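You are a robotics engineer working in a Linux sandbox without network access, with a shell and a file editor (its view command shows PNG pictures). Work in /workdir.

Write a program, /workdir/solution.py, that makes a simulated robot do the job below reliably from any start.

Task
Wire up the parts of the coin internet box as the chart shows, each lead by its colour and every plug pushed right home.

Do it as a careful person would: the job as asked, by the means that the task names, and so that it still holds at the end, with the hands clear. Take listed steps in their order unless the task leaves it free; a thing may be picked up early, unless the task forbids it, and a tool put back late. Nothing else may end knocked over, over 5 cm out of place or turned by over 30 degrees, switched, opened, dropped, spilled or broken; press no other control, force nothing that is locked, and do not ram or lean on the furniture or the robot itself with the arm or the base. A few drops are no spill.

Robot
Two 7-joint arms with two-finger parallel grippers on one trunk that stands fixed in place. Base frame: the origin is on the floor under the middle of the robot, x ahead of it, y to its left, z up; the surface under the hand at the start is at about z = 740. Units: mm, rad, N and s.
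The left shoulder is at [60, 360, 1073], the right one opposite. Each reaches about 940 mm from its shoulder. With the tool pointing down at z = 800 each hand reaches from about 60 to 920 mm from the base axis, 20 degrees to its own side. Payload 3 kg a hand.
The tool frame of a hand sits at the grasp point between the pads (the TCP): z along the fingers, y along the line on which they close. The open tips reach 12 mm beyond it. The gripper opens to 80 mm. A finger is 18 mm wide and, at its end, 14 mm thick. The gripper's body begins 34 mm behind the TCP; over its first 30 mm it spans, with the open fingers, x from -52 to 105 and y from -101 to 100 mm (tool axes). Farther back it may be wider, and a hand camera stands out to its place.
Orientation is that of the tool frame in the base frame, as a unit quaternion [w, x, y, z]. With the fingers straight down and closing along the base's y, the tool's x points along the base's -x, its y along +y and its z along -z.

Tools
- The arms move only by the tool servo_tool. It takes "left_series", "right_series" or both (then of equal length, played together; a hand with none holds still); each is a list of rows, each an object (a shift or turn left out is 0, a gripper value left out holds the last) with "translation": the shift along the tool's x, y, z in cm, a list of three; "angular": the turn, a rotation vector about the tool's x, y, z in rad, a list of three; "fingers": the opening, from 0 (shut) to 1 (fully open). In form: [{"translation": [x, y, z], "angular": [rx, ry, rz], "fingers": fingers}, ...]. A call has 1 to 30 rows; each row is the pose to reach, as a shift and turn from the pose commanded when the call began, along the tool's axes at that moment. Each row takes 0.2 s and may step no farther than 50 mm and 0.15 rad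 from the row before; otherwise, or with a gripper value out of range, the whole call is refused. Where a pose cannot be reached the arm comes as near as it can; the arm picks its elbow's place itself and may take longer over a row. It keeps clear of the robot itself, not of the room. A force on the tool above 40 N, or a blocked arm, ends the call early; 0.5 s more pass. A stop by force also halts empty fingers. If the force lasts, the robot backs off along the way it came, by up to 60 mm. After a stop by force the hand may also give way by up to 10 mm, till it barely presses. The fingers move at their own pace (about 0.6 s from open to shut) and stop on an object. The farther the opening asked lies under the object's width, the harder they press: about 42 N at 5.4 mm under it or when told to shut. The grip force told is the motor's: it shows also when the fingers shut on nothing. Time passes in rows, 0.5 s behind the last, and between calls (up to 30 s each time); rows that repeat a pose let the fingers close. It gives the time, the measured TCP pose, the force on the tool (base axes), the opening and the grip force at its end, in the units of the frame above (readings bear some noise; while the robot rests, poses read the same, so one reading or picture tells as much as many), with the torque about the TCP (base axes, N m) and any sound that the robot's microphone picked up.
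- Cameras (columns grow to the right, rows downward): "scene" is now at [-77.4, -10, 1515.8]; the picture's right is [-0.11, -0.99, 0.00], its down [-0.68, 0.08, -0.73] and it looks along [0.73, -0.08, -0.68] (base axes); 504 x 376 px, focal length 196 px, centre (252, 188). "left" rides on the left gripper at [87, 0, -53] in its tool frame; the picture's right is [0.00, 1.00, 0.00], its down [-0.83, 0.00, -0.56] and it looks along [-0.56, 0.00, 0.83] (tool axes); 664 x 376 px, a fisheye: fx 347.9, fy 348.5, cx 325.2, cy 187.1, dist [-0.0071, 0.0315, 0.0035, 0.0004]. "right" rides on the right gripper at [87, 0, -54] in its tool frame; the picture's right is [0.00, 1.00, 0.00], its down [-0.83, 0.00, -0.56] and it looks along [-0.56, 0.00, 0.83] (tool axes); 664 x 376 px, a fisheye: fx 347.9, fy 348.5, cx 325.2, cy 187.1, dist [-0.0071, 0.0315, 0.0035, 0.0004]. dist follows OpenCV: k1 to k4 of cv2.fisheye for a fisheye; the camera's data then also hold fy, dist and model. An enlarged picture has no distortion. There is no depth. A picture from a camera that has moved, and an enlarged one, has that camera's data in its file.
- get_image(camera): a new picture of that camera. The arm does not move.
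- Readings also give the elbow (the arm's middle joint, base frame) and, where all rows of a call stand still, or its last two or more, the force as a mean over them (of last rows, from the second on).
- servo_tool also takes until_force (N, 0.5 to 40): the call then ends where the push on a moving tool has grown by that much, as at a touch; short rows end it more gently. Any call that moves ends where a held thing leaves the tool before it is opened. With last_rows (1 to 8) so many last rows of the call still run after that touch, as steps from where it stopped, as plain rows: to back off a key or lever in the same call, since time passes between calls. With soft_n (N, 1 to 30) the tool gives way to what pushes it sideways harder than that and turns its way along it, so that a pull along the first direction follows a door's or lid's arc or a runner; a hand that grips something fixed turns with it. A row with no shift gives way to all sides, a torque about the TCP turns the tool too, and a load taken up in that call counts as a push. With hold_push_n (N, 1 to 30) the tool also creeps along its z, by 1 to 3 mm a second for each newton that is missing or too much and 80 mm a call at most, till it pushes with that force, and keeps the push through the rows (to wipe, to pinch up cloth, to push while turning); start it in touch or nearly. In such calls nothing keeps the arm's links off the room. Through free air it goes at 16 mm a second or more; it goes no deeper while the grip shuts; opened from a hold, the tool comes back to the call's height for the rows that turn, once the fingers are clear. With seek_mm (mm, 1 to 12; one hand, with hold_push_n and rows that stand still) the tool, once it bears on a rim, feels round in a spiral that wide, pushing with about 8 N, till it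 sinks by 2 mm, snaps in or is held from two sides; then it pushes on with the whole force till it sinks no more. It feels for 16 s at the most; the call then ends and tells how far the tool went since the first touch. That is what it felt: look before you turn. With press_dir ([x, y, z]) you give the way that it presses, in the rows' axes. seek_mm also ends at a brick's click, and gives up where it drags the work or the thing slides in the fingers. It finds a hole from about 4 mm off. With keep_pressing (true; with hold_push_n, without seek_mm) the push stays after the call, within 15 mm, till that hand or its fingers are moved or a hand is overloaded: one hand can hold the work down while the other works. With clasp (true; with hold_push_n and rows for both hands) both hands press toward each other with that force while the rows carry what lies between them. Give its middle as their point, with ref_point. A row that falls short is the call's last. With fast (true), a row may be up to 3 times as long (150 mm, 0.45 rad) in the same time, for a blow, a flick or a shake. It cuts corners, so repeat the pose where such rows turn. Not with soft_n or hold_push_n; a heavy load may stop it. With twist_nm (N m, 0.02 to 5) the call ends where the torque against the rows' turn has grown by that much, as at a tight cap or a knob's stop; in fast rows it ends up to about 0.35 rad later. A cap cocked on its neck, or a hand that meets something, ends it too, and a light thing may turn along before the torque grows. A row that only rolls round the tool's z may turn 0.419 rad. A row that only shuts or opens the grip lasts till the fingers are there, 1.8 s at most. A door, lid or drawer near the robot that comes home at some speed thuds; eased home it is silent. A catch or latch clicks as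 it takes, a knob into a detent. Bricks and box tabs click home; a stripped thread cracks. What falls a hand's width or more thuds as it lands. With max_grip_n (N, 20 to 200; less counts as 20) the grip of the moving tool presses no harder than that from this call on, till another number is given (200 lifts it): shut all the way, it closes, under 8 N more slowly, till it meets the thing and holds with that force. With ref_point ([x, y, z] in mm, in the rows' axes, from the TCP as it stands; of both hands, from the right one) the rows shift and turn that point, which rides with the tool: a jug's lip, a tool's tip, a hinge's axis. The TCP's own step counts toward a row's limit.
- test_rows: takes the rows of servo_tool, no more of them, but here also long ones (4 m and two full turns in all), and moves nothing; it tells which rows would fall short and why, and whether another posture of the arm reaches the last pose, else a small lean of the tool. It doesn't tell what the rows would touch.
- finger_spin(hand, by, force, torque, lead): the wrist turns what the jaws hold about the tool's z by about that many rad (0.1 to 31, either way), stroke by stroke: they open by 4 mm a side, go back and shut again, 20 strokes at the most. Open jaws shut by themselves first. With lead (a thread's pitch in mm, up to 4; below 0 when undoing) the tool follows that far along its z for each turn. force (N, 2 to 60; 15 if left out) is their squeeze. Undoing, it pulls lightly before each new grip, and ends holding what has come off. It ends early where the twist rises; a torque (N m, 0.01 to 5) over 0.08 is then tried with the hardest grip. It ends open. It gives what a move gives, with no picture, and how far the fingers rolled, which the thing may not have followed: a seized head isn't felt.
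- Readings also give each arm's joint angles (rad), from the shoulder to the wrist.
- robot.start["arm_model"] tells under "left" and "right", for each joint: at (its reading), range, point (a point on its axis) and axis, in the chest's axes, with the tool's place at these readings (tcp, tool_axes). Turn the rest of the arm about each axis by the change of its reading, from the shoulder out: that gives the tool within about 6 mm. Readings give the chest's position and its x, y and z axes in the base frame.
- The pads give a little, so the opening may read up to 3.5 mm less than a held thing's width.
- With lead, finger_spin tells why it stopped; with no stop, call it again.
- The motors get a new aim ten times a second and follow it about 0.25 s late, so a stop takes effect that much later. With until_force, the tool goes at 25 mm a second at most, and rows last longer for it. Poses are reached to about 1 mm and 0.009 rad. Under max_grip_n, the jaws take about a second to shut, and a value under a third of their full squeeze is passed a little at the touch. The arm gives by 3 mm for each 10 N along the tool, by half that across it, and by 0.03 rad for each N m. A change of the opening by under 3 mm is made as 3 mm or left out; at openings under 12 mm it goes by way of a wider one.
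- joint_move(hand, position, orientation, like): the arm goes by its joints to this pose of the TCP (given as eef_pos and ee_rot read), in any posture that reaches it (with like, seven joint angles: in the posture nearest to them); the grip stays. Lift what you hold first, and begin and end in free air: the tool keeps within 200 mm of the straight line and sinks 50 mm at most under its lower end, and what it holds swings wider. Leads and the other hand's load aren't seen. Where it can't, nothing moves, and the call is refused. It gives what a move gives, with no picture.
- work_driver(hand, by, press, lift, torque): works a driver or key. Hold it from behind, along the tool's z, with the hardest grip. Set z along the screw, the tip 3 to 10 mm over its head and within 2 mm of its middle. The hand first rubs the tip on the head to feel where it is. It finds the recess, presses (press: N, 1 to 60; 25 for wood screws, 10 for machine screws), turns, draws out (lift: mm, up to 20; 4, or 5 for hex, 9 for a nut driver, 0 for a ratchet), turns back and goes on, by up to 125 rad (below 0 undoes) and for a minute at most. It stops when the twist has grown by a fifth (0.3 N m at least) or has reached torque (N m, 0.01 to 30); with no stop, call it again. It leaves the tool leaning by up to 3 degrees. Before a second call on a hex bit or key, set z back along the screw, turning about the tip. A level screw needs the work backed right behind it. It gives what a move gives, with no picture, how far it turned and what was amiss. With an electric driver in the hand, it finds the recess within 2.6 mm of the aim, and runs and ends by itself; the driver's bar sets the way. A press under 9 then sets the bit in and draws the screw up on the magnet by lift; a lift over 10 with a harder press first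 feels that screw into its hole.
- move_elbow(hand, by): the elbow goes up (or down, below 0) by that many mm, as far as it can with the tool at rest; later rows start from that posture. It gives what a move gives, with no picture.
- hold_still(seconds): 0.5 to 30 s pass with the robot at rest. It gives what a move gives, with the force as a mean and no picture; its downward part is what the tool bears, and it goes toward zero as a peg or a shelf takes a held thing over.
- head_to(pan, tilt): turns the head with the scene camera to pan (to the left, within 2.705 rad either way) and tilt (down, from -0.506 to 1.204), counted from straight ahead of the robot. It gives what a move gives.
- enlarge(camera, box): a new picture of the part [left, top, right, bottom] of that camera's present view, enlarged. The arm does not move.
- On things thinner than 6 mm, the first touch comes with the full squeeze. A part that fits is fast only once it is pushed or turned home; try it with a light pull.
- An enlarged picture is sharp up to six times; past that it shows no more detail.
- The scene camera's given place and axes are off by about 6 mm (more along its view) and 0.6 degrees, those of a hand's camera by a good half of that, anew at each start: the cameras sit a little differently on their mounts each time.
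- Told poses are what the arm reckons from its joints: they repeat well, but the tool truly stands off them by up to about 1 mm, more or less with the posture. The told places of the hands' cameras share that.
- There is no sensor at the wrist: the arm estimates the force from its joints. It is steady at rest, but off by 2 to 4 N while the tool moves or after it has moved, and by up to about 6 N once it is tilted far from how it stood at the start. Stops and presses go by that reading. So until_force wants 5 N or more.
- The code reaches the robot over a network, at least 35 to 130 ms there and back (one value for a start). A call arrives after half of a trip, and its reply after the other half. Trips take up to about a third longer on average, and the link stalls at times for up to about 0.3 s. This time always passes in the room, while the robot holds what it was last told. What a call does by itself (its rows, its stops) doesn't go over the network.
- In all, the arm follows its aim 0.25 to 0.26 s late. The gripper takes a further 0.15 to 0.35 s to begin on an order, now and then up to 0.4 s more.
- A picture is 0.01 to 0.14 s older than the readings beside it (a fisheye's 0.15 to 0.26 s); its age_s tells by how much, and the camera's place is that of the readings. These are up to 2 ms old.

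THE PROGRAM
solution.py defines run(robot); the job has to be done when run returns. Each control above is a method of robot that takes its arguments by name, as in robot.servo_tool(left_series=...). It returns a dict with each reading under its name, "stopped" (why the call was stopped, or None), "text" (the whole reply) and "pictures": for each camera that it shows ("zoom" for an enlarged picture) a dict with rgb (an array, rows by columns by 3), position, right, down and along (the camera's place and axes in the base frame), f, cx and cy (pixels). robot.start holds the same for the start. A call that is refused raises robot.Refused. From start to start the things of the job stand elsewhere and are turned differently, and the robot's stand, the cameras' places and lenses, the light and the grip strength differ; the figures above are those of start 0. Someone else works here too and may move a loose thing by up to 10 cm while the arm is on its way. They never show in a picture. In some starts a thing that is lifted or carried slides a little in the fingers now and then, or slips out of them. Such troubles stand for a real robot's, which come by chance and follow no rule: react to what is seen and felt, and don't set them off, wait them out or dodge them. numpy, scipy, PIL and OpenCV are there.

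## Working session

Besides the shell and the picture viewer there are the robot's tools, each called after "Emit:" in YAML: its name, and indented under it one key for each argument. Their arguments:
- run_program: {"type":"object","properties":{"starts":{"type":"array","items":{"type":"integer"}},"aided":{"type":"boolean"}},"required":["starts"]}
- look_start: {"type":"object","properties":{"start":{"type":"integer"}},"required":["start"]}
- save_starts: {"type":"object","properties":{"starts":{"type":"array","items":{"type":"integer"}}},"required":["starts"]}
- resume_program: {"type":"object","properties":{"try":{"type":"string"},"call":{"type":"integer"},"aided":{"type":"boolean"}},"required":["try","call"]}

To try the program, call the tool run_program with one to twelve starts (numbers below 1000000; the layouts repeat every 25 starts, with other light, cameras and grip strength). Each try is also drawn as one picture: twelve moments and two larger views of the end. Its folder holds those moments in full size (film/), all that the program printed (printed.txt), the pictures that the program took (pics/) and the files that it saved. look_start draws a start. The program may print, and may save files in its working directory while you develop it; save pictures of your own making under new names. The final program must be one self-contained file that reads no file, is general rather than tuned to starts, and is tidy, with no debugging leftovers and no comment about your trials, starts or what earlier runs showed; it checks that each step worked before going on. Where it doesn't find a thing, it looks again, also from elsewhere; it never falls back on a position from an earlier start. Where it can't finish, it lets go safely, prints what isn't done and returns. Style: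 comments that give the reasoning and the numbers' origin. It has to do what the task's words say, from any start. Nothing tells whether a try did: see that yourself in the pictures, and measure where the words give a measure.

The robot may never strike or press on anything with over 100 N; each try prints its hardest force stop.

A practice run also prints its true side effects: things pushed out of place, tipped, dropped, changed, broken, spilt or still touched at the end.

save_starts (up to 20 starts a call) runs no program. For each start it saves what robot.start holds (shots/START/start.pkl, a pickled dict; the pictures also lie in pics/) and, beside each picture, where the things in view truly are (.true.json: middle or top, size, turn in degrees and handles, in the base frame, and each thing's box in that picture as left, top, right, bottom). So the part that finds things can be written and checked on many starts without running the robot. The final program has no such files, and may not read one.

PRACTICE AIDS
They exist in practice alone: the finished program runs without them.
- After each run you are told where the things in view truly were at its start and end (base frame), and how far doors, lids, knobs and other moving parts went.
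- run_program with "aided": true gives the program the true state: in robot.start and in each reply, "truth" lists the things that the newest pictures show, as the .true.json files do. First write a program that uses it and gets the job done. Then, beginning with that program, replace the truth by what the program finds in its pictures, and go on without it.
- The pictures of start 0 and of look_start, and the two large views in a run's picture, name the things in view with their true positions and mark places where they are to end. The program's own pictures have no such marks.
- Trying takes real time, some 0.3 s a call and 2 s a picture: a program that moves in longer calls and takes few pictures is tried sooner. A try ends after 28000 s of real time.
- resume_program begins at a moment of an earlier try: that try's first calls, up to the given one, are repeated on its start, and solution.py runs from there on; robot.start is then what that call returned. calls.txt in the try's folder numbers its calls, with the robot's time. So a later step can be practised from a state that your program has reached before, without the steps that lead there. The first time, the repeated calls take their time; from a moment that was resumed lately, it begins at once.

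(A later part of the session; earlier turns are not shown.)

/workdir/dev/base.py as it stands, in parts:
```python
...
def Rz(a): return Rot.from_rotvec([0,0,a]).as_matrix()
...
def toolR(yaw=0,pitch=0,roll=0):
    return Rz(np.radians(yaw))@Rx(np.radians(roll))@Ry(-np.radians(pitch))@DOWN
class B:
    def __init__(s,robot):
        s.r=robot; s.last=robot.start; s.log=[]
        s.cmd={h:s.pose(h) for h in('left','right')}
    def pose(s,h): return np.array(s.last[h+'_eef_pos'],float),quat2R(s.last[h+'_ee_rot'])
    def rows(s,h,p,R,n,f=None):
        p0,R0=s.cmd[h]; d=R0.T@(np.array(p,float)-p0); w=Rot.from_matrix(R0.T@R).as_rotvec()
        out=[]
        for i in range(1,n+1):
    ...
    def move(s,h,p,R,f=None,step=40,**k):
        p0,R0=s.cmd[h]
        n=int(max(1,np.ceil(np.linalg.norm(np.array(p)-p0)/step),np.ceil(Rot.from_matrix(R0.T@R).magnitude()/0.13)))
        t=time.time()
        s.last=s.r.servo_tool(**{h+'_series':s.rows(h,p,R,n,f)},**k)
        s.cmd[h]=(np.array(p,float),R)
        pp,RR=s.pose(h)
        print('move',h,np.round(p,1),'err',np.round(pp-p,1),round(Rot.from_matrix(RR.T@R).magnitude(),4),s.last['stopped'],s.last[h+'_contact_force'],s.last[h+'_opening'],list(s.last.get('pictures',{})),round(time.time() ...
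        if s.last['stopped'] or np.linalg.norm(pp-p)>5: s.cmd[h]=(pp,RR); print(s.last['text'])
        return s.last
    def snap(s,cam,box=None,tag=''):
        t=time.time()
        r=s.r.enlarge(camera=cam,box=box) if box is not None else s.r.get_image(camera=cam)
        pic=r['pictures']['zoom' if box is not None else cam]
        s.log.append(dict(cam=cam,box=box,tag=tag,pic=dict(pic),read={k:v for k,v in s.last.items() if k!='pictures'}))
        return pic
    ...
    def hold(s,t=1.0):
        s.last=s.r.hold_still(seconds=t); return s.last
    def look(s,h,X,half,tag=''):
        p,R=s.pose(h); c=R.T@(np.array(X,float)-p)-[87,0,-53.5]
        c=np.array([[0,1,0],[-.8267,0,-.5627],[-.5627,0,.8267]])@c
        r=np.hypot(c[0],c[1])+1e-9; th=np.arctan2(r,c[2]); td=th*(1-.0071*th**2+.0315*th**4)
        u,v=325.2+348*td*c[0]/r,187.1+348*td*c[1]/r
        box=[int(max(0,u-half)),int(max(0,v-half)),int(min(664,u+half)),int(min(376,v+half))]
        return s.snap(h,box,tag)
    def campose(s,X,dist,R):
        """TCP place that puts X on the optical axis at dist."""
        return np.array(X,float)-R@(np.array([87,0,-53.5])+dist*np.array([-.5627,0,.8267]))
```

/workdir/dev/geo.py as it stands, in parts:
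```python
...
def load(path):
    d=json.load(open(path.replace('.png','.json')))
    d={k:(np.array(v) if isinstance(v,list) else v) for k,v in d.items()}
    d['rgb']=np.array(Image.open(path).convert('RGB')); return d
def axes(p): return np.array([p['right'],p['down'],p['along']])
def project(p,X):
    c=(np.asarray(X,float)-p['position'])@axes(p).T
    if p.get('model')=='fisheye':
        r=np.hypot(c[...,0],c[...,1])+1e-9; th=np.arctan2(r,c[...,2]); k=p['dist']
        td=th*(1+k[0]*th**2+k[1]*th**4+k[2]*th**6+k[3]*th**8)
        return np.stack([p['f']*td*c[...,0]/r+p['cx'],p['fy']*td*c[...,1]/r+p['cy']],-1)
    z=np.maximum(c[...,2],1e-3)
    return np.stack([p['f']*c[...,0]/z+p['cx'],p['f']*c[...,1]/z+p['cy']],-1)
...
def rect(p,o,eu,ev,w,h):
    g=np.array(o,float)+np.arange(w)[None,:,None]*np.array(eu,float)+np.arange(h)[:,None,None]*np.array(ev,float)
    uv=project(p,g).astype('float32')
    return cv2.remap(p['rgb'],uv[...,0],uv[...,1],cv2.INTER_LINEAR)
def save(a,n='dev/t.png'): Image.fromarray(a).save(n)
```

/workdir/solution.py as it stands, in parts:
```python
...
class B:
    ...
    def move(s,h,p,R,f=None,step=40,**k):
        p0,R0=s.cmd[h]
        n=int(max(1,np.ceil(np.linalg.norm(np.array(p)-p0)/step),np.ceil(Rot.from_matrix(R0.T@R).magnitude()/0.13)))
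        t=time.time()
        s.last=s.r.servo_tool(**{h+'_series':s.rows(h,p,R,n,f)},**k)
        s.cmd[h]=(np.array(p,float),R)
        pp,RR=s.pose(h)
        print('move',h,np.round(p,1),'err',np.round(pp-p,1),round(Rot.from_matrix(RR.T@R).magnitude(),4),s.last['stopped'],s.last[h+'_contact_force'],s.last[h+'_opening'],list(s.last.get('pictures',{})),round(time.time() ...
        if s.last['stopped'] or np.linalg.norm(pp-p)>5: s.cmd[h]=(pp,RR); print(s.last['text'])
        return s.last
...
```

View /workdir/dev/t.png

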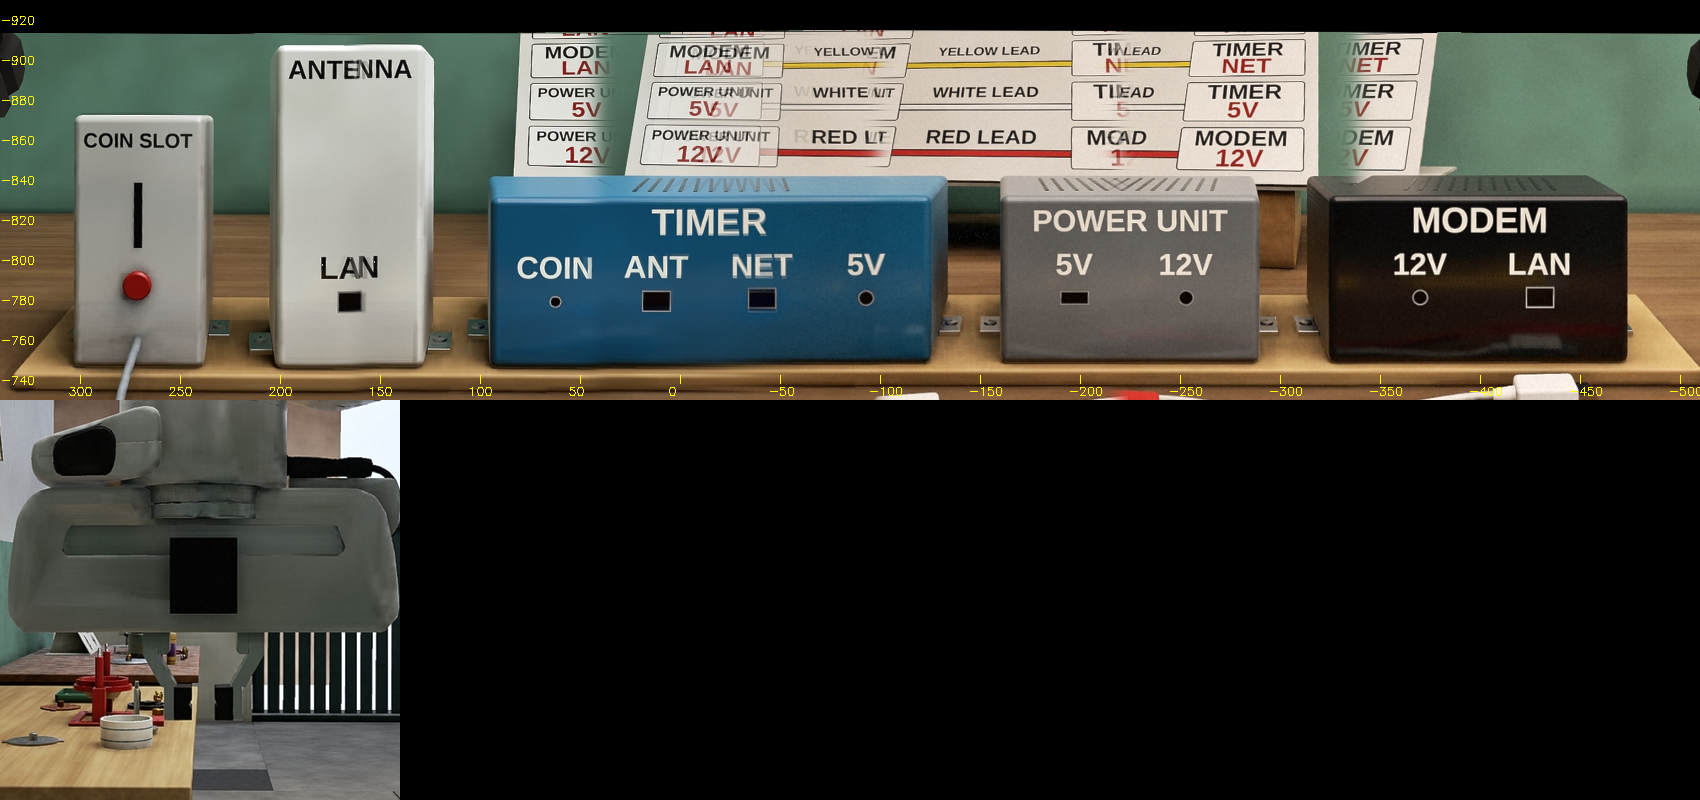

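```bash
cd /workdir; cat > dev/t.py <<'E'
from geo import *
from scipy.optimize import least_squares
from scipy.spatial.transform import Rotation as Rot
L=pickle.load(open('runs/006_start0/log.pkl','rb'))[1:]
S={'alan':(165.5,'r'),'coin':(62.5,'c'),'ant':(12,'r'),'net':(-41,'r'),'t5':(-93,'b'),'p5':(-197,'u'),'p12':(-253,'b'),'m12':(-370,'b'),'mlan':(-430,'r')}
HOLE={'r':(12.9,9.2),'u':(13.2,5.7),'b':(6.7,),'c':(4.7,)}
def tmpl(k,res=.1):
    g=np.arange(-90,91)*res; Y,Z=np.meshgrid(g,g); h=HOLE[k]
    d=np.hypot(Y,Z)-h[0]/2 if len(h)==1 else np.maximum(abs(Y)-h[0]/2,abs(Z)-h[1]/2)
    a=np.exp(-((d-.3)/.3)**2); b=np.exp(-((d+.6)/.4)**2)
    return (a/a.sum()-b/b.sum()).astype('float32')
obs=[];tiles={}
for i,l in enumerate(L):
    p=l['pic']
    for n,(y,k) in S.items():
        uv=project(p,[790,y,781])
        if not(60<uv[0]<604 and 60<uv[1]<604): continue
        a=rect(p,[790,y+16,797],[0,-.1,0],[0,0,-.1],321,321)
        r=cv2.matchTemplate(a.astype('float32').mean(2),tmpl(k),cv2.TM_CCORR)
        v,u=np.unravel_index(r.argmax(),r.shape)
        X=np.array([790,y+7-u*.1,788-v*.1])
        obs.append((i,n,project(p,X),r.max()))
        if i%4==0 and (n not in tiles or abs(p['position'][1]-y)<tiles[n][0]): tiles[n]=(abs(p['position'][1]-y),a[v:v+181,u:u+181])
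save(np.hstack([t[1] for t in tiles.values()]))
names=list(S)
def res(x):
    out=[]
    for i,n,uv,_ in obs:
        p=dict(L[i]['pic']); o=0 if L[i]['cam']=='left' else 6
        A=axes(p); p['position']=p['position']+x[o:o+3]@A
        p['right'],p['down'],p['along']=Rot.from_rotvec(x[o+3:o+6]/1000).as_matrix().T@A
        X=x[12+3*names.index(n):][:3]
        out+=list((project(p,X)-uv)*np.linalg.norm(X-p['position'])/p['f'])
    return np.r_[out,x[:12]*.01]
x0=np.r_[np.zeros(12),np.array([[790,S[n][0],781] for n in names]).ravel()]
r=least_squares(res,x0,loss='soft_l1',f_scale=.3)
np.set_printoptions(precision=2,suppress=True,linewidth=150)
print(r.x[:12]); print(r.x[12:].reshape(-1,3)); e=r.fun[:-12].reshape(-1,2); print(e.std(0))
for i in range(len(L)):
    m=[j for j,o in enumerate(obs) if o[0]==i]; print(i,L[i]['cam'],len(m),e[m].mean(0),e[m].std(0))
E
python3 dev/t.py
```

```text
[ 0.21  6.17  4.79 10.53  4.37 -5.3   1.59  2.41 -0.76  2.72  0.54 -1.46]
[[ 789.42  166.75  783.03]
 [ 789.63   64.85  782.88]
 [ 789.69   12.9   782.95]
 [ 789.9   -39.08  782.86]
 [ 789.91  -91.06  782.78]
 [ 790.02 -195.02  782.81]
 [ 789.96 -250.98  783.  ]
 [ 790.14 -367.98  783.01]
 [ 790.1  -427.97  783.15]]
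[0.17 0.18]
0 left 1 [-0.05  0.15] [0. 0.]
1 left 1 [-0.29  0.02] [0. 0.]
2 left 2 [-0.24  0.09] [0.13 0.05]
3 left 1 [ 0.36 -0.18] [0. 0.]
4 left 3 [ 0.06 -0.06] [0.08 0.03]
5 left 3 [-0.32  0.26] [0.07 0.05]
6 left 4 [ 0.05 -0.35] [0.07 0.11]
7 left 3 [ 0.09 -0.03] [0.04 0.04]
8 left 4 [0.07 0.01] [0.1  0.04]
9 left 4 [-0.27  0.11] [0.14 0.02]
10 left 4 [ 0.03 -0.13] [0.04 0.1 ]
11 left 4 [0.24 0.1 ] [0.03 0.05]
12 right 4 [0.02 0.  ] [0.06 0.1 ]
13 right 4 [ 0.02 -0.16] [0.05 0.07]
14 right 5 [-0.25  0.22] [0.06 0.09]
15 right 4 [-0.04 -0.33] [0.07 0.05]
16 right 3 [ 0.33 -0.06] [0.07 0.05]
17 right 4 [ 0.11 -0.06] [0.06 0.08]
18 right 3 [0.03 0.32] [0.03 0.05]
19 right 3 [-0.06  0.19] [0.02 0.05]
20 right 3 [ 0.02 -0.05] [0.02 0.04]
21 right 3 [ 0.08 -0.08] [0.03 0.03]
22 right 4 [-0.06  0.08] [0.05 0.04]
23 right 3 [-0.18  0.02] [0.03 0.04]
24 right 2 [ 0.13 -0.03] [0.01 0.01]
25 right 3 [-0.03 -0.2 ] [0.03 0.02]
26 right 2 [0.03 0.1 ] [0.04 0.01]
27 right 2 [0.07 0.1 ] [0.02 0.05]
```

View /workdir/dev/t.png

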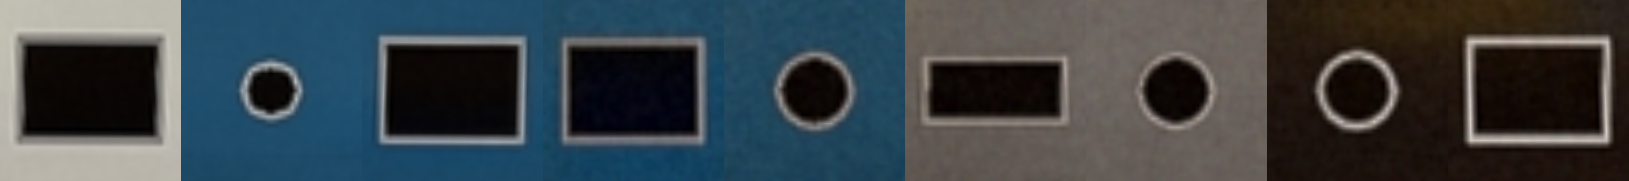

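```bash
cd /workdir
python3 - <<'E'
s=open('dev/base.py').read()
s=s.replace("class B:","LOG=open('log.txt','w')\ndef P(*a): print(*a,file=LOG,flush=True)\nclass B:")
s=s.replace("print('move'","P('move'").replace("list(s.last.get('pictures',{})),round(time.time()-t,2))","s.last[h+'_gripper_force'],s.last[h+'_ft_torque'],{k:v for k,v in s.last.items() if k not in s.r.start and k!='truth' and 'joints allow' not in k},round(time.time()-t,2))").replace("; print(s.last['text'])","")
s+='''
    def plugs(s,name):
        r=s.r.get_image(camera='scene')
        return [(np.array(t['centre']),t['yaw']+90,t['tilt']) for t in r['truth'] if t['name']==name+' plug']
'''
open('dev/base.py','w').write(s)
E
cat dev/base.py > solution.py; cat >> solution.py <<'E'
def run(robot):
    b=B(robot); h='right'
    c=np.array([615,-438,746.5]); yaw=-92; d=Rz(np.radians(yaw))@[1,0,0]
    front=c+12.5*d; back=20; pitch=27
    R=toolR(yaw,pitch); g=front-back*d; g[2]=740+15.6
    b.move(h,g+[0,0,60],R,f=.4); b.hold(.6); b.look(h,c,100,'above')
    b.move(h,g,R,step=15); b.hold(.6); b.look(h,c,56,'open')
    b.move(h,g,R,f=0); b.hold(.6); b.look(h,c,56,'shut')
    b.move(h,g+[0,0,50],R,step=15); b.hold(.6); b.look(h,c+[0,0,50],56,'lifted')
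    R=toolR(0,pitch); s=np.array([790,-428,783.]); home=s+[-back,0,g[2]-c[2]]
    b.move(h,home+[-60,0,10],R); b.move(h,home+[-18,0,0],R,step=15); b.hold(.6)
    b.look(h,s+[-20,0,0],100,'pre'); b.snap(h)
    for x in (-14,-12,-10,-8,-6,-4,-2,-1,0,1,2,3,4,5):
        r=b.move(h,home+[x,0,0],R)
        P({k:v for k,v in r.items() if 'sound' in k or 'heard' in k})
        if r['right_contact_force'][0]<-30: break
    P(r['text'])
    b.look(h,s+[-20,0,0],100,'in')
    b.move(h,home,R); b.move(h,home,R,f=.35); b.hold(.6)
    b.look(h,s+[-20,0,0],100,'released')
    b.move(h,home+[-30,0,60],R); b.hold(.6); b.look(h,s+[-20,0,0],100,'off')
    b.move(h,[650,-428,950],toolR(0,0)); b.hold(.6); b.snap(h)
    P(b.plugs('yellow'))
    b.save()
E
```

```text
(no output)
```

Emit:
run_program:
  starts: [0]
  aided: true

```text
start 0: the program ran to its end; ended at 42 s after 43 calls; force stops 0; side effects: none; picture: runs/007_start0/film.png
truly, at the start (base frame, mm): blue lead middle [683.0, 119.0, 743.0]; blue plug middle [681.0, 287.0, 746.0], turned 1.0 degrees; blue plug middle [685.0, -48.0, 746.0], turned -179.0 degrees; yellow lead middle [625.0, -140.0, 742.0]; yellow plug middle [634.0, 157.0, 746.0], turned -2.0 degrees; yellow plug middle [615.0, -438.0, 746.0], turned 178.0 degrees; white lead middle [761.0, -274.0, 743.0]; white plug middle [749.0, -120.0, 746.0], turned 9.0 degrees; white plug middle [766.0, -429.0, 746.0], turned -177.0 degrees; red lead middle [734.0, -385.0, 743.0]; red plug middle [752.0, -230.0, 746.0], turned -6.0 degrees; red plug middle [713.0, -539.0, 746.0], turned 172.0 degrees; grey lead middle [738.0, 184.0, 746.0]; grey plug middle [748.0, 28.0, 746.0], turned 180.0 degrees
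truly, at the end (base frame, mm): blue lead middle [683.0, 119.0, 743.0]; blue plug middle [681.0, 287.0, 746.0], turned 1.0 degrees; blue plug middle [685.0, -48.0, 746.0], turned -179.0 degrees; yellow lead middle [651.0, -206.0, 749.0]; yellow plug middle [634.0, 87.0, 746.0], turned -5.0 degrees; yellow plug middle [777.0, -430.0, 783.0], turned -90.0 degrees; white lead middle [761.0, -274.0, 743.0]; white plug middle [749.0, -120.0, 746.0], turned 9.0 degrees; white plug middle [766.0, -429.0, 746.0], turned -177.0 degrees; red lead middle [734.0, -385.0, 743.0]; red plug middle [752.0, -230.0, 746.0], turned -6.0 degrees; red plug middle [713.0, -539.0, 746.0], turned 172.0 degrees; grey lead middle [738.0, 184.0, 746.0]; grey plug middle [748.0, 28.0, 746.0], turned 180.0 degrees
```

```bash
cd /workdir; cat > dev/show.py <<'E'
import sys
from geo import *
L=pickle.load(open(sys.argv[1]+'/log.pkl','rb'))
if len(sys.argv)>2: L=[L[int(i)] for i in sys.argv[2].split(',')]
S=400;ims=[]
for l in L:
    a=l['pic']['rgb']
    if l['cam']!='scene': a=a[::-1,::-1]
    k=S/max(a.shape); a=cv2.resize(a,None,fx=k,fy=k,interpolation=cv2.INTER_AREA)
    o=np.zeros((S,S,3),'uint8');o[:a.shape[0],:a.shape[1]]=a; cv2.putText(o,str(l['tag']),(4,18),0,.55,(255,255,0),1); ims.append(o)
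n=min(4,len(ims))
while len(ims)%n: ims.append(ims[0]*0)
save(np.vstack([np.hstack(ims[i:i+n]) for i in range(0,len(ims),n)]))
E
python3 dev/show.py runs/007_start0 0,1,2,3,4,6,7,8; grep -v '^{}' runs/007_start0/log.txt | cut -c1-200 | grep -v '^left\|^chest'
```

```text
move right [ 615.3 -430.5  815.6] err [-0.3  0.  -0.1] 0.003 None [1.8, -0.4, -0.1] 32.2 0.0 [0.2, 0.09, -0.23] {} 2.32
move right [ 615.3 -430.5  755.6] err [-0.5 -0.2 -0.1] 0.0026 None [2.2, 0.3, -0.1] 32.2 0.0 [0.29, 0.17, -0.13] {} 1.04
move right [ 615.3 -430.5  755.6] err [ 0.1 -0.5 -0.2] 0.0015 None [2.6, 0.4, -0.6] 14.2 41.8 [0.14, 0.09, -0.04] {'left_mean force': [-0.04, 0.03, -0.79], 'right_mean force': [2.25, 0.63, -0.08]} 2.2
move right [ 615.3 -430.5  805.6] err [0.  0.  0.2] 0.0026 None [2.4, 0.4, -1.2] 14.2 42.1 [0.0, 0.15, -0.17] {} 3.21
move right [ 710.  -428.   802.1] err [0.2 0.4 0.2] 0.0042 None [1.7, 0.1, -0.3] 14.2 41.9 [-0.09, -0.02, 0.04] {} 7.97
move right [ 752.  -428.   792.1] err [ 0.5 -0.3  0.6] 0.0031 None [0.5, -0.4, 0.9] 14.2 41.9 [0.06, 0.23, -0.01] {} 3.63
move right [ 756.  -428.   792.1] err [-0.1 -0.6  0. ] 0.0029 None [2.5, 0.3, 0.7] 14.2 41.9 [-0.12, 0.28, -0.05] {} 1.62
move right [ 758.  -428.   792.1] err [-0.1 -0.7 -0.1] 0.0029 None [1.4, 0.9, -1.0] 14.2 41.9 [-0.41, 0.06, -0.12] {} 1.73
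move right [ 760.  -428.   792.1] err [-0.2 -1.   0. ] 0.0041 None [-1.3, -1.7, -1.8] 14.2 42.1 [-0.24, -0.11, -0.18] {} 1.72
move right [ 762.  -428.   792.1] err [-1.2 -1.5  0. ] 0.0042 None [-3.0, -2.2, -0.1] 14.2 41.8 [-0.18, -0.11, -0.13] {} 1.94
move right [ 764.  -428.   792.1] err [-1.3 -1.4  0. ] 0.0042 None [-5.0, -2.4, -0.6] 14.2 42.0 [-0.16, -0.15, 0.01] {} 2.01
move right [ 766.  -428.   792.1] err [-1.7 -1.5  0. ] 0.0068 None [-6.0, -3.6, -0.1] 14.2 41.4 [-0.22, -0.08, -0.05] {} 2.57
move right [ 768.  -428.   792.1] err [-2.9 -1.3  0.1] 0.0068 None [-9.0, -2.8, -0.1] 14.2 41.5 [-0.24, 0.0, -0.06] {} 2.01
move right [ 769.  -428.   792.1] err [-2.8 -1.4 -0.1] 0.0078 None [-8.4, -3.2, -0.5] 14.2 42.5 [-0.2, 0.06, -0.03] {} 1.87
move right [ 770.  -428.   792.1] err [-3.7 -1.4 -0.1] 0.0078 None [-11.7, -3.2, 0.2] 14.2 42.2 [-0.2, 0.06, -0.04] {} 1.31
move right [ 771.  -428.   792.1] err [-3.9 -1.3  0. ] 0.0064 None [-10.2, -2.5, 0.3] 14.2 41.8 [-0.21, 0.14, -0.09] {} 1.64
move right [ 772.  -428.   792.1] err [-3.4 -1.6  0.2] 0.0064 None [-10.9, -2.5, 1.0] 14.2 42.0 [-0.2, 0.1, -0.04] {} 1.5
move right [ 773.  -428.   792.1] err [-3.9 -1.4 -0.1] 0.0081 None [-10.6, -2.8, 1.8] 14.2 42.5 [-0.23, 0.14, -0.02] {'heard': 'snap'} 1.26
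{'heard': 'snap'}
move right [ 774.  -428.   792.1] err [-3.4 -1.5  0.1] 0.0042 None [-10.3, -2.9, 2.0] 14.2 42.1 [-0.21, 0.11, -0.02] {} 1.94
move right [ 775.  -428.   792.1] err [-4.4 -1.5  0.1] 0.0054 None [-13.9, -2.4, 3.0] 14.2 41.8 [-0.22, 0.11, 0.02] {} 1.17
clock: 33.0
right_eef_pos: [770.6, -429.5, 792.2]
right_ee_rot: [0.231, 0.001, 0.973, 0.0]
right_contact_force: [-13.9, -2.4, 3.0]
right_ft_torque: [-0.22, 0.11, 0.02]
right_opening: 14.2
right_gripper_force: 41.8
right_joint angles: [-0.407, 0.843, 0.257, 1.782, -0.695, 0.105, 0.401]
right_elbow: [334.1, -454.9, 1223.9]
right joints allow a turn about the tool's z of: [2.967, -4.363]
head pan, tilt: [-0.115, 0.75]
move right [ 770.  -428.   792.1] err [ 0.6 -1.5  0. ] 0.0042 None [2.1, -2.8, -0.8] 14.2 41.9 [-0.21, 0.15, -0.01] {} 1.14
move right [ 770.  -428.   792.1] err [ 0.7 -0.4 -0.1] 0.0042 None [1.6, -0.5, -1.1] 28.2 0.1 [-0.08, 0.02, 0.13] {'left_mean force': [-0.33, 0.5, -0.69], 'right_mean force': [1.79, -1.35, -0.86]} 1.7
move right [ 740.  -428.   852.1] err [ 0.  -0.6 -0.1] 0.0041 None [0.4, -0.4, -0.9] 28.2 0.0 [0.17, 0.03, 0.1] {} 1.0
move right [ 650 -428  950] err [ 0.3 -0.4  0.2] 0.006 None [3.3, -1.1, -0.2] 28.2 0.1 [0.14, 0.24, 0.0] {} 1.15
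[(array([634.,  87., 746.]), 85.0, 90), (array([ 777., -430.,  783.]), 0.0, 90)]
```

View /workdir/dev/t.png

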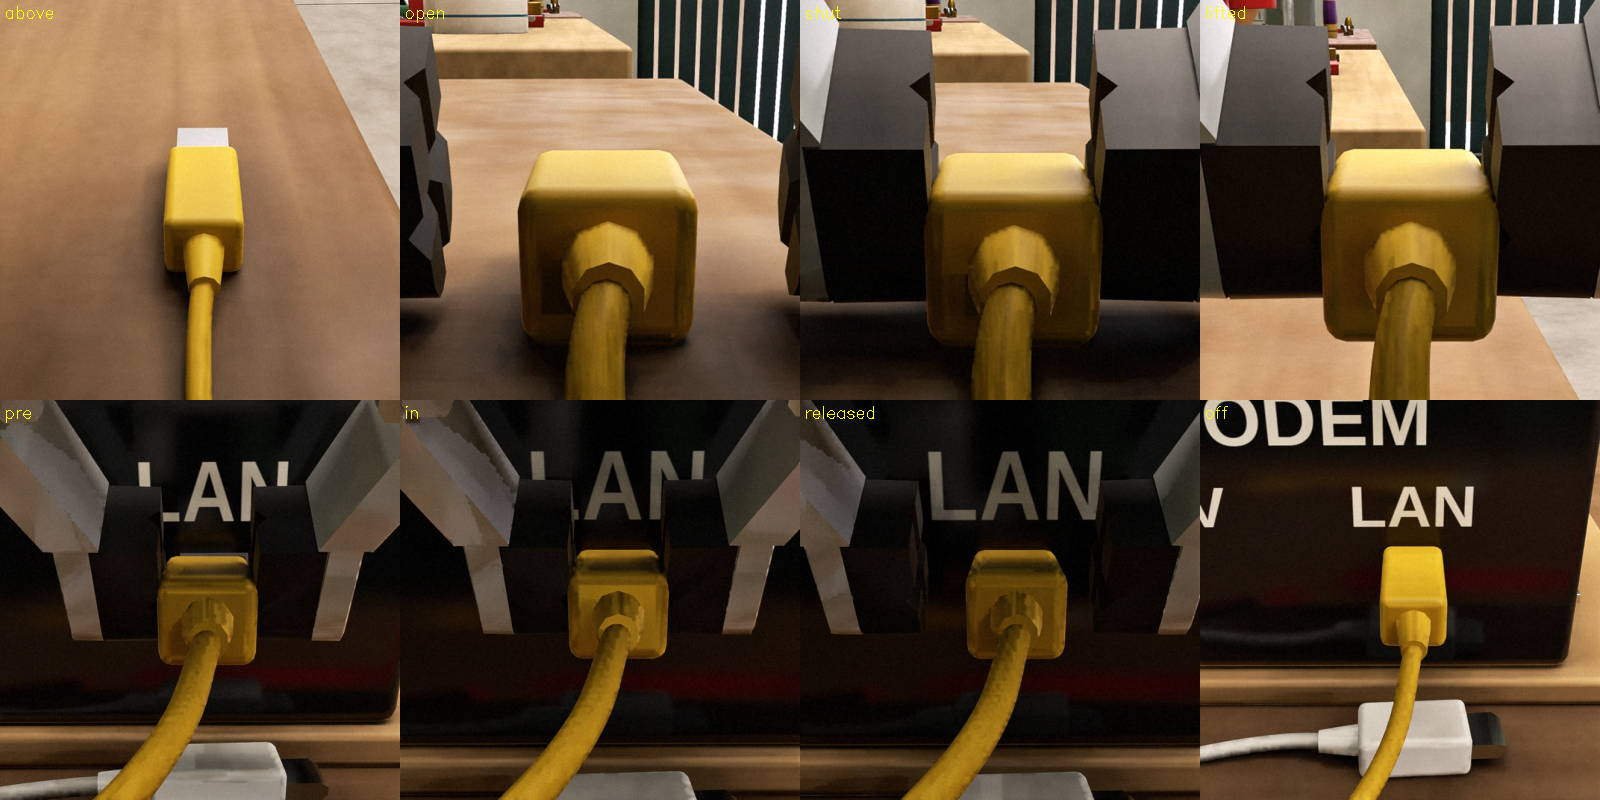

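```bash
cd /workdir
cat dev/base.py > solution.py; cat >> solution.py <<'E'
def truth(b,h,name,near):
    r=b.r.get_image(camera=h)
    T=[t for t in r['truth'] if t['name']==name+' plug']
    t=min(T,key=lambda t:np.linalg.norm(np.array(t['centre'][:2])-near[:2]))
    P('TRUTH',t); return np.array(t['centre']),t['yaw']+90
def drag(b,h,name,c,dx,pitch=35,off=2,force=6):
    R=toolR(0,pitch); low=R@[9,0,12]
    p=np.array([c[0]+off,c[1],752.])-low
    b.move(h,p+[-20,0,60],R,f=0); b.move(h,p+[0,0,5],R,step=20)
    b.move(h,p+[0,0,-5],R,step=3,until_force=force); b.hold(.5); q=b.pose(h)[0]
    b.look(h,c,100,name+' pressed')
    b.move(h,q+[-dx/2,0,0],R,step=10); b.look(h,c+[-dx/2,0,0],100,name+' half')
    b.move(h,q+[-dx,0,0],R,step=10); b.move(h,q+[-dx,0,15],R,step=10)
    R=toolR(0,-10); b.move(h,b.campose(c+[-dx,0,0],250,R),R,f=1); b.hold(.5); b.look(h,c+[-dx,0,0],150,name+' after')
    return truth(b,h,name,c+[-dx,0,0])
def put(b,h,c,yaw,tip,s,back,pitch,err=(0,0),f=.4):
    d=Rz(np.radians(yaw))@[1,0,0]; front=c+(19-tip/2)*d
    R=toolR(yaw,pitch); g=front-back*d; g[2]=740+4.5-(R@[9,0,12])[2]
    b.move(h,g+[0,0,130],R,f=f); b.move(h,g,R,step=20); b.move(h,g,R,f=0)
    b.move(h,g+[0,0,50],R,step=15); b.hold(.5); b.look(h,c+[0,0,50],56,'lifted')
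    R=toolR(0,pitch); home=s+[-back,err[0],g[2]-746.2+err[1]]
    b.move(h,home+[-100,0,10],R); b.move(h,home+[-tip-3,0,0],R,step=15)
    b.move(h,home+[8,0,0],R,step=2,until_force=30); b.hold(.5); P(b.last[h+'_mean force'] if h+'_mean force' in b.last else b.last[h+'_contact_force'], b.pose(h)[0]-home)
    b.look(h,s+[-20,0,0],56,'in')
    q=b.pose(h)[0]; b.move(h,q+[-1,0,0],R); b.move(h,q+[-1,0,0],R,f=.35)
    b.move(h,home+[-40,0,70],R); b.hold(.5); b.look(h,s+[-20,0,0],100,'off')
def run(robot):
    b=B(robot)
    b.move('right',[560,-400,1000],toolR())
    put(b,'left',np.array([681,287,746.]),91,13,np.array([790,165,783.]),21,33)
    truth(b,'left','blue',np.array([777,165]))
    c,yaw=drag(b,'left','grey',np.array([748,30,746.]),75)
    put(b,'left',c,yaw,14,np.array([790,63,783.]),17,27,(1.5,0))
    truth(b,'left','grey',np.array([777,63]))
    b.move('left',[500,400,1030],toolR())
    c,yaw=drag(b,'right','white',np.array([766,-429,746.]),100,off=0)
    c2,yaw2=drag(b,'right','red',np.array([752,-230,746.]),90)
    c,yaw=truth(b,'right','white',c)
    put(b,'right',c,yaw,9,np.array([790,-197,783.]),17,27,(0,1))
    truth(b,'right','white',np.array([777,-197]))
    b.save()
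E
```

```text
(no output)
```

Emit:
run_program:
  starts: [0]
  aided: true

```text
start 0: the program ran to its end; ended at 119 s after 93 calls; force stops 6, the hardest at 79 N; side effects: none; picture: runs/008_start0/film.png
truly, at the start (base frame, mm): blue lead middle [683.0, 119.0, 743.0]; blue plug middle [681.0, 287.0, 746.0], turned 1.0 degrees; blue plug middle [685.0, -48.0, 746.0], turned -179.0 degrees; yellow lead middle [625.0, -140.0, 742.0]; yellow plug middle [634.0, 157.0, 746.0], turned -2.0 degrees; yellow plug middle [615.0, -438.0, 746.0], turned 178.0 degrees; white lead middle [761.0, -274.0, 743.0]; white plug middle [749.0, -120.0, 746.0], turned 9.0 degrees; white plug middle [766.0, -429.0, 746.0], turned -177.0 degrees; red lead middle [734.0, -385.0, 743.0]; red plug middle [752.0, -230.0, 746.0], turned -6.0 degrees; red plug middle [713.0, -539.0, 746.0], turned 172.0 degrees; grey lead middle [738.0, 184.0, 746.0]; grey plug middle [748.0, 28.0, 746.0], turned 180.0 degrees
truly, at the end (base frame, mm): blue lead middle [673.0, 74.0, 757.0]; blue plug middle [777.0, 165.0, 783.0], turned -90.0 degrees; blue plug middle [690.0, -71.0, 746.0], turned -149.0 degrees; yellow lead middle [624.0, -140.0, 742.0]; yellow plug middle [634.0, 157.0, 746.0], turned -2.0 degrees; white lead middle [761.0, -274.0, 743.0]; white plug middle [749.0, -120.0, 746.0], turned 8.0 degrees; white plug middle [764.0, -430.0, 746.0], turned -180.0 degrees; red lead middle [733.0, -385.0, 743.0]; red plug middle [752.0, -230.0, 746.0], turned -6.0 degrees; grey lead middle [738.0, 184.0, 746.0]; grey plug middle [748.0, 28.0, 746.0], turned 180.0 degrees; wiring chart middle [1116.0, -152.0, 908.0], turned -98.0 degrees
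```

```bash
cd /workdir; python3 dev/show.py runs/008_start0 0,1,2,3,4,5,9,10; cat runs/008_start0/log.txt | sed 's/{.left_mean.*}//' | cut -c1-210 | head -48
```

```text
move right [ 560 -400 1000] err [-0.2 -0.2  0.2] 0.002 None [1.0, -0.2, 0.8] 80.0 0.0 [0.16, -0.02, 0.15] {} 0.9
move left [681.1 278.5 889.5] err [ 0.2 -0.2  0.1] 0.0039 None [-0.8, 1.6, -2.3] 32.2 0.0 [0.11, -0.04, 0.1] {} 2.27
move left [681.1 278.5 759.5] err [-0.2  0.2  0.1] 0.0022 None [0.0, 1.4, -1.9] 32.2 0.1 [0.18, 0.02, 0.12] {} 1.52
move left [681.1 278.5 759.5] err [-0.4  0.3  0.1] 0.0009 None [0.0, 1.5, -2.2] 14.0 42.1 [0.19, 0.02, 0.12]  1.65
move left [681.1 278.5 809.5] err [-0.5  0.8  0.1] 0.0009 None [-0.9, -0.1, -2.4] 14.0 41.8 [0.39, -0.01, -0.07] {} 2.74
move left [669.  165.  806.3] err [-0.3  0.2  0.1] 0.0035 None [0.5, 0.4, -1.0] 14.0 41.9 [-0.08, -0.05, 0.03] {} 10.24
move left [753.  165.  796.3] err [0.  0.6 0.4] 0.0049 None [0.1, 1.6, -0.9] 14.0 42.0 [-0.19, -0.05, 0.08] {} 5.11
move left [777.  165.  796.3] err [-7.8 -0.3 -0.3] 0.0112 None [-25.9, 4.4, 3.0] 14.0 42.3 [-0.16, -0.09, -0.03] {'heard': 'snap'} 8.92
[-26.15, 4.4, 3.25] [ 0.2        -0.3        -0.26579813]
move left [768.2 164.7 796. ] err [ 1.   0.2 -0.2] 0.006 None [-22.8, 3.0, 2.0] 14.0 41.7 [-0.14, -0.05, 0.07] {} 1.51
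move left [768.2 164.7 796. ] err [ 1.   0.2 -0.2] 0.006 None [-0.6, 1.3, -1.6] 27.9 0.1 [-0.18, -0.18, 0.05]  2.22
move left [729.  165.  866.3] err [ 6.5  0.2 -0.1] 0.0128 None [-0.9, 0.8, 0.7] 27.9 0.2 [0.07, -0.01, -0.1] {} 1.0
TRUTH {'name': 'blue plug', 'centre': [777.0, 165.0, 783.0], 'size': [15.0, 13.0, 51.0], 'yaw': -90.0, 'tilt': 90, 'foot_top_z': [776.0, 790.0]}
move left [730.5  30.  827. ] err [0.3 0.4 0.1] 0.0063 None [0.2, 1.1, -0.9] 0.0 32.6 [-0.08, -0.19, 0.08] {} 1.05
move left [750.5  30.  772. ] err [-0.4  0.6 -0.6] 0.0063 None [-0.9, 1.6, -1.1] 0.0 33.4 [-0.18, -0.15, 0.08] {} 0.87
move left [750.5  30.  762. ] err [0.  0.5 5. ] 0.006 stopped in row 4 (left hand): the force on the tool changed by as much as was asked; the commanded pose now lies on the row's line, as far along as the tool
move left [713.1  30.5 767. ] err [ 0.   0.8 -0.1] 0.0088 None [0.0, 2.7, -1.4] 0.0 32.6 [-0.06, -0.07, 0.11] {} 1.42
move left [675.6  30.5 767. ] err [ 0.4  0.9 -0.1] 0.0088 None [-1.4, 1.4, -0.7] 0.0 32.7 [0.03, -0.26, 0.08] {} 1.22
move left [675.6  30.5 782. ] err [-0.6  0.4 -0.8] 0.0092 None [-0.3, 1.0, 0.1] 0.0 32.3 [-0.06, -0.07, 0.13] {} 0.84
move left [646.7  30.  906.2] err [-0.7 -0.6 -0.1] 0.0046 None [-0.4, 1.8, -1.7] 79.6 0.2 [-0.1, -0.1, -0.06] {} 1.82
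TRUTH {'name': 'grey plug', 'centre': [748.0, 28.0, 746.0], 'size': [12.0, 12.0, 52.0], 'yaw': 180.0, 'tilt': 90, 'foot_top_z': [740.0, 752.0]}
move left [748.   33.  889.3] err [-0.3 -0.1  0.4] 0.0071 None [0.6, 0.9, -0.6] 32.2 0.2 [-0.15, 0.16, -0.24] {} 2.45
move left [748.   33.  759.3] err [ 2.  -0.9 47.9] 0.0603 stopped in row 7 (left hand): the force on the tool passed its limit at 79 N (the readings are from after the stop); the commanded pose is now the measu
move left [748.   33.  759.3] err [ 4.2 -1.  46.9] 0.0878 stopped in row 2 (left hand): the force on the tool passed its limit at 50 N (the readings are from after the stop); the commanded pose is now the measu
move left [748.   33.  809.3] err [ 0.6 -0.1  0.8] 0.0063 None [-0.8, -0.3, 5.7] 31.5 0.1 [0.14, -0.4, -0.29] {'stops so far': '2, the hardest at 79 N'} 0.7
move left [673.   64.5 806.1] err [ 61.9 -33.6   4.5] 1.3632 stopped in row 4 (left hand): the force on the tool passed its limit at 40 N (the readings are from after the stop); the commanded pose is now the me
move left [756.   64.5 796.1] err [ 0.3 -1.2  1. ] 0.0138 None [0.0, 1.6, -1.6] 31.5 0.0 [-0.18, -0.16, -0.04] {'stops so far': '3, the hardest at 79 N'} 1.97
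move left [781.   64.5 796.1] err [-4.6 -1.   0.7] 0.0127 None [-13.5, 2.4, 2.2] 31.2 0.1 [0.1, -0.01, 0.0] {'stops so far': '3, the hardest at 79 N'} 2.9
[-13.27, 2.28, 2.16] [ 3.4        -1.          0.72200721]
move left [775.4  63.5 796.8] err [ 0.3 -0.9  1. ] 0.0148 None [0.4, -0.2, -0.7] 31.5 0.0 [0.27, 0.01, 0.1] {'stops so far': '3, the hardest at 79 N'} 0.73
move left [775.4  63.5 796.8] err [ 0.1 -1.   0.9] 0.0148 None [0.3, -0.3, -0.6] 28.3 0.0 [0.28, 0.01, 0.1]  1.03
move left [733.   64.5 866.1] err [-0.8  0.3  0.3] 0.0144 None [1.1, 0.7, -1.2] 28.3 0.1 [-0.05, -0.07, 0.05] {'stops so far': '3, the hardest at 79 N'} 0.78
TRUTH {'name': 'grey plug', 'centre': [748.0, 28.0, 746.0], 'size': [12.0, 12.0, 52.0], 'yaw': 180.0, 'tilt': 90, 'foot_top_z': [740.0, 752.0]}
move left [ 500  400 1030] err [-2.3  1.2 -4.3] 0.0118 None [-0.3, 0.7, -1.0] 28.3 0.1 [0.05, -0.07, -0.03] {'stops so far': '3, the hardest at 79 N'} 2.36
move right [ 746.5 -429.   827. ] err [-0.3  0.3  0.2] 0.0047 None [2.2, -0.2, -1.9] 0.0 32.5 [-0.17, -0.1, 0.08] {'stops so far': '3, the hardest at 79 N'} 2.37
move right [ 766.5 -429.   772. ] err [-0.2 -0.6 -0.3] 0.0047 None [1.0, 1.5, -1.2] 0.0 33.2 [-0.16, -0.05, -0.04] {'stops so far': '3, the hardest at 79 N'} 1.57
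move right [ 766.5 -429.   762. ] err [ 0.  -0.6  5.1] 0.0047 stopped in row 4 (right hand): the force on the tool changed by as much as was asked; the commanded pose now lies on the row's line, as far along as
move right [ 716.5 -429.5  767. ] err [0.1 0.6 0.1] 0.0025 None [1.9, -1.3, 0.1] 0.0 32.5 [0.03, 0.09, -0.08] {'stops so far': '3, the hardest at 79 N'} 3.35
move right [ 666.5 -429.5  767. ] err [-0.4  1.1 -0.1] 0.0041 None [1.6, -1.5, -1.7] 0.0 32.6 [0.15, -0.1, 0.05] {'stops so far': '3, the hardest at 79 N'} 2.25
move right [ 666.5 -429.5  782. ] err [-0.3  1.1 -0.8] 0.002 None [2.3, 0.2, -2.4] 0.0 32.1 [-0.08, -0.09, -0.18] {'stops so far': '3, the hardest at 79 N'} 0.9
move right [ 639.7 -429.   906.2] err [-0.5  0.2 -0.3] 0.0046 None [1.8, -0.9, 0.0] 80.0 0.0 [0.03, -0.01, 0.08] {'stops so far': '3, the hardest at 79 N'} 1.78
TRUTH {'name': 'white plug', 'centre': [764.0, -430.0, 746.0], 'size': [17.0, 12.0, 47.0], 'yaw': -180.0, 'tilt': 90, 'foot_top_z': [740.0, 752.0]}
move right [ 734.5 -230.   827. ] err [ 0.  -0.2  0.8] 0.0053 None [2.7, -1.3, -1.1] 0.0 26.8 [0.09, 0.22, 0.08] {'stops so far': '3, the hardest at 79 N'} 1.71
move right [ 754.5 -230.   772. ] err [0.2 1.2 0.5] 0.0053 None [1.4, -1.1, -1.7] 0.0 26.4 [0.0, 0.06, 0.18] {'stops so far': '3, the hardest at 79 N'} 1.33
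move right [ 754.5 -230.   762. ] err [0.  0.6 4.8] 0.0041 stopped in row 4 (right hand): the force on the tool changed by as much as was asked; the commanded pose now lies on the row's line, as far along as th
move right [ 709.6 -229.4  766.8] err [ 0.  -0.1  0.1] 0.0066 None [1.3, -0.1, -1.7] 0.0 26.7 [0.01, -0.01, -0.04] {'stops so far': '3, the hardest at 79 N'} 2.09
move right [ 664.6 -229.4  766.8] err [0.1 0.  0.1] 0.0053 None [2.5, -0.9, -2.9] 0.0 26.6 [-0.05, 0.06, 0.12] {'stops so far': '3, the hardest at 79 N'} 1.27
move right [ 664.6 -229.4  781.8] err [-0.3 -0.1 -0.2] 0.0053 None [1.7, -2.0, -1.0] 0.0 27.2 [0.04, 0.01, 0.12] {'stops so far': '3, the hardest at 79 N'} 0.82
```

View /workdir/dev/t.png

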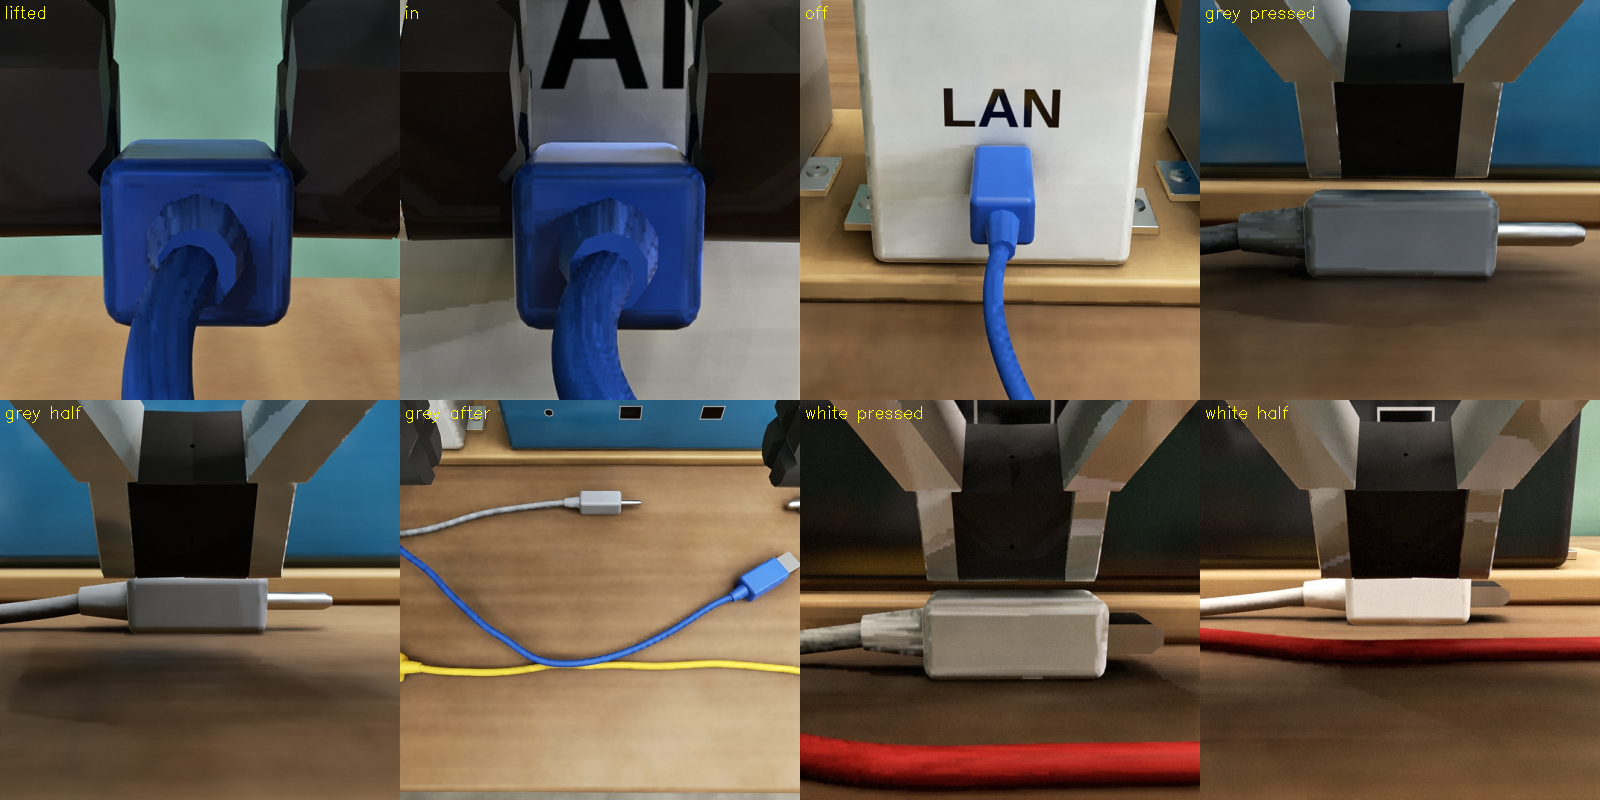

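```bash
cd /workdir; grep -o 'stopped in row.*' runs/008_start0/log.txt | cut -d'[' -f1 | sort | uniq | head -4; python3 - <<'E'
s=open('solution.py').read()
s=s.replace("""b.hold(.5); q=b.pose(h)[0]
    b.look(h,c,100,name+' pressed')""","""q=b.pose(h)[0]-[0,0,2]; b.move(h,q,R)
    b.look(h,c,100,name+' pressed')""")
s=s.replace("def put(b,h,c,yaw,tip,s,back,pitch,err=(0,0),f=.4):\n","def put(b,h,c,yaw,tip,s,back,pitch,err=(0,0),f=.4):\n    if c[0]+100*abs(np.sin(np.radians(yaw)))>784: P('too near'); return\n")
s=s.replace("""    put(b,'left',np.array([681,287,746.]),91,13,np.array([790,165,783.]),21,33)
    truth(b,'left','blue',np.array([777,165]))
""","")
s=s.replace("q=b.pose(h)[0]; b.move(h,q+[-1,0,0],R)","q=b.pose(h)[0]; b.move(h,q+[-0,0,0],R)")
s=s.replace("if s.last['stopped'] or np.linalg.norm(pp-p)>5:","if s.last['stopped']:")
s=s.replace("[748,30,746.]),75)","[748,30,746.]),85)")
open('solution.py','w').write(s)
E
```

```text
stopped in row 2 (left hand): the force on the tool passed its limit at 50 N (the readings are from after the stop); the commanded pose is now the measured one 
stopped in row 2 (right hand): the force on the tool passed its limit at 54 N (the readings are from after the stop); the commanded pose is now the measured one 
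stopped in row 3 (right hand): the force on the tool passed its limit at 58 N (the readings are from after the stop); the commanded pose is now the measured one 
stopped in row 4 (left hand): the force on the tool changed by as much as was asked; the commanded pose now lies on the row's line, as far along as the tool got 
```

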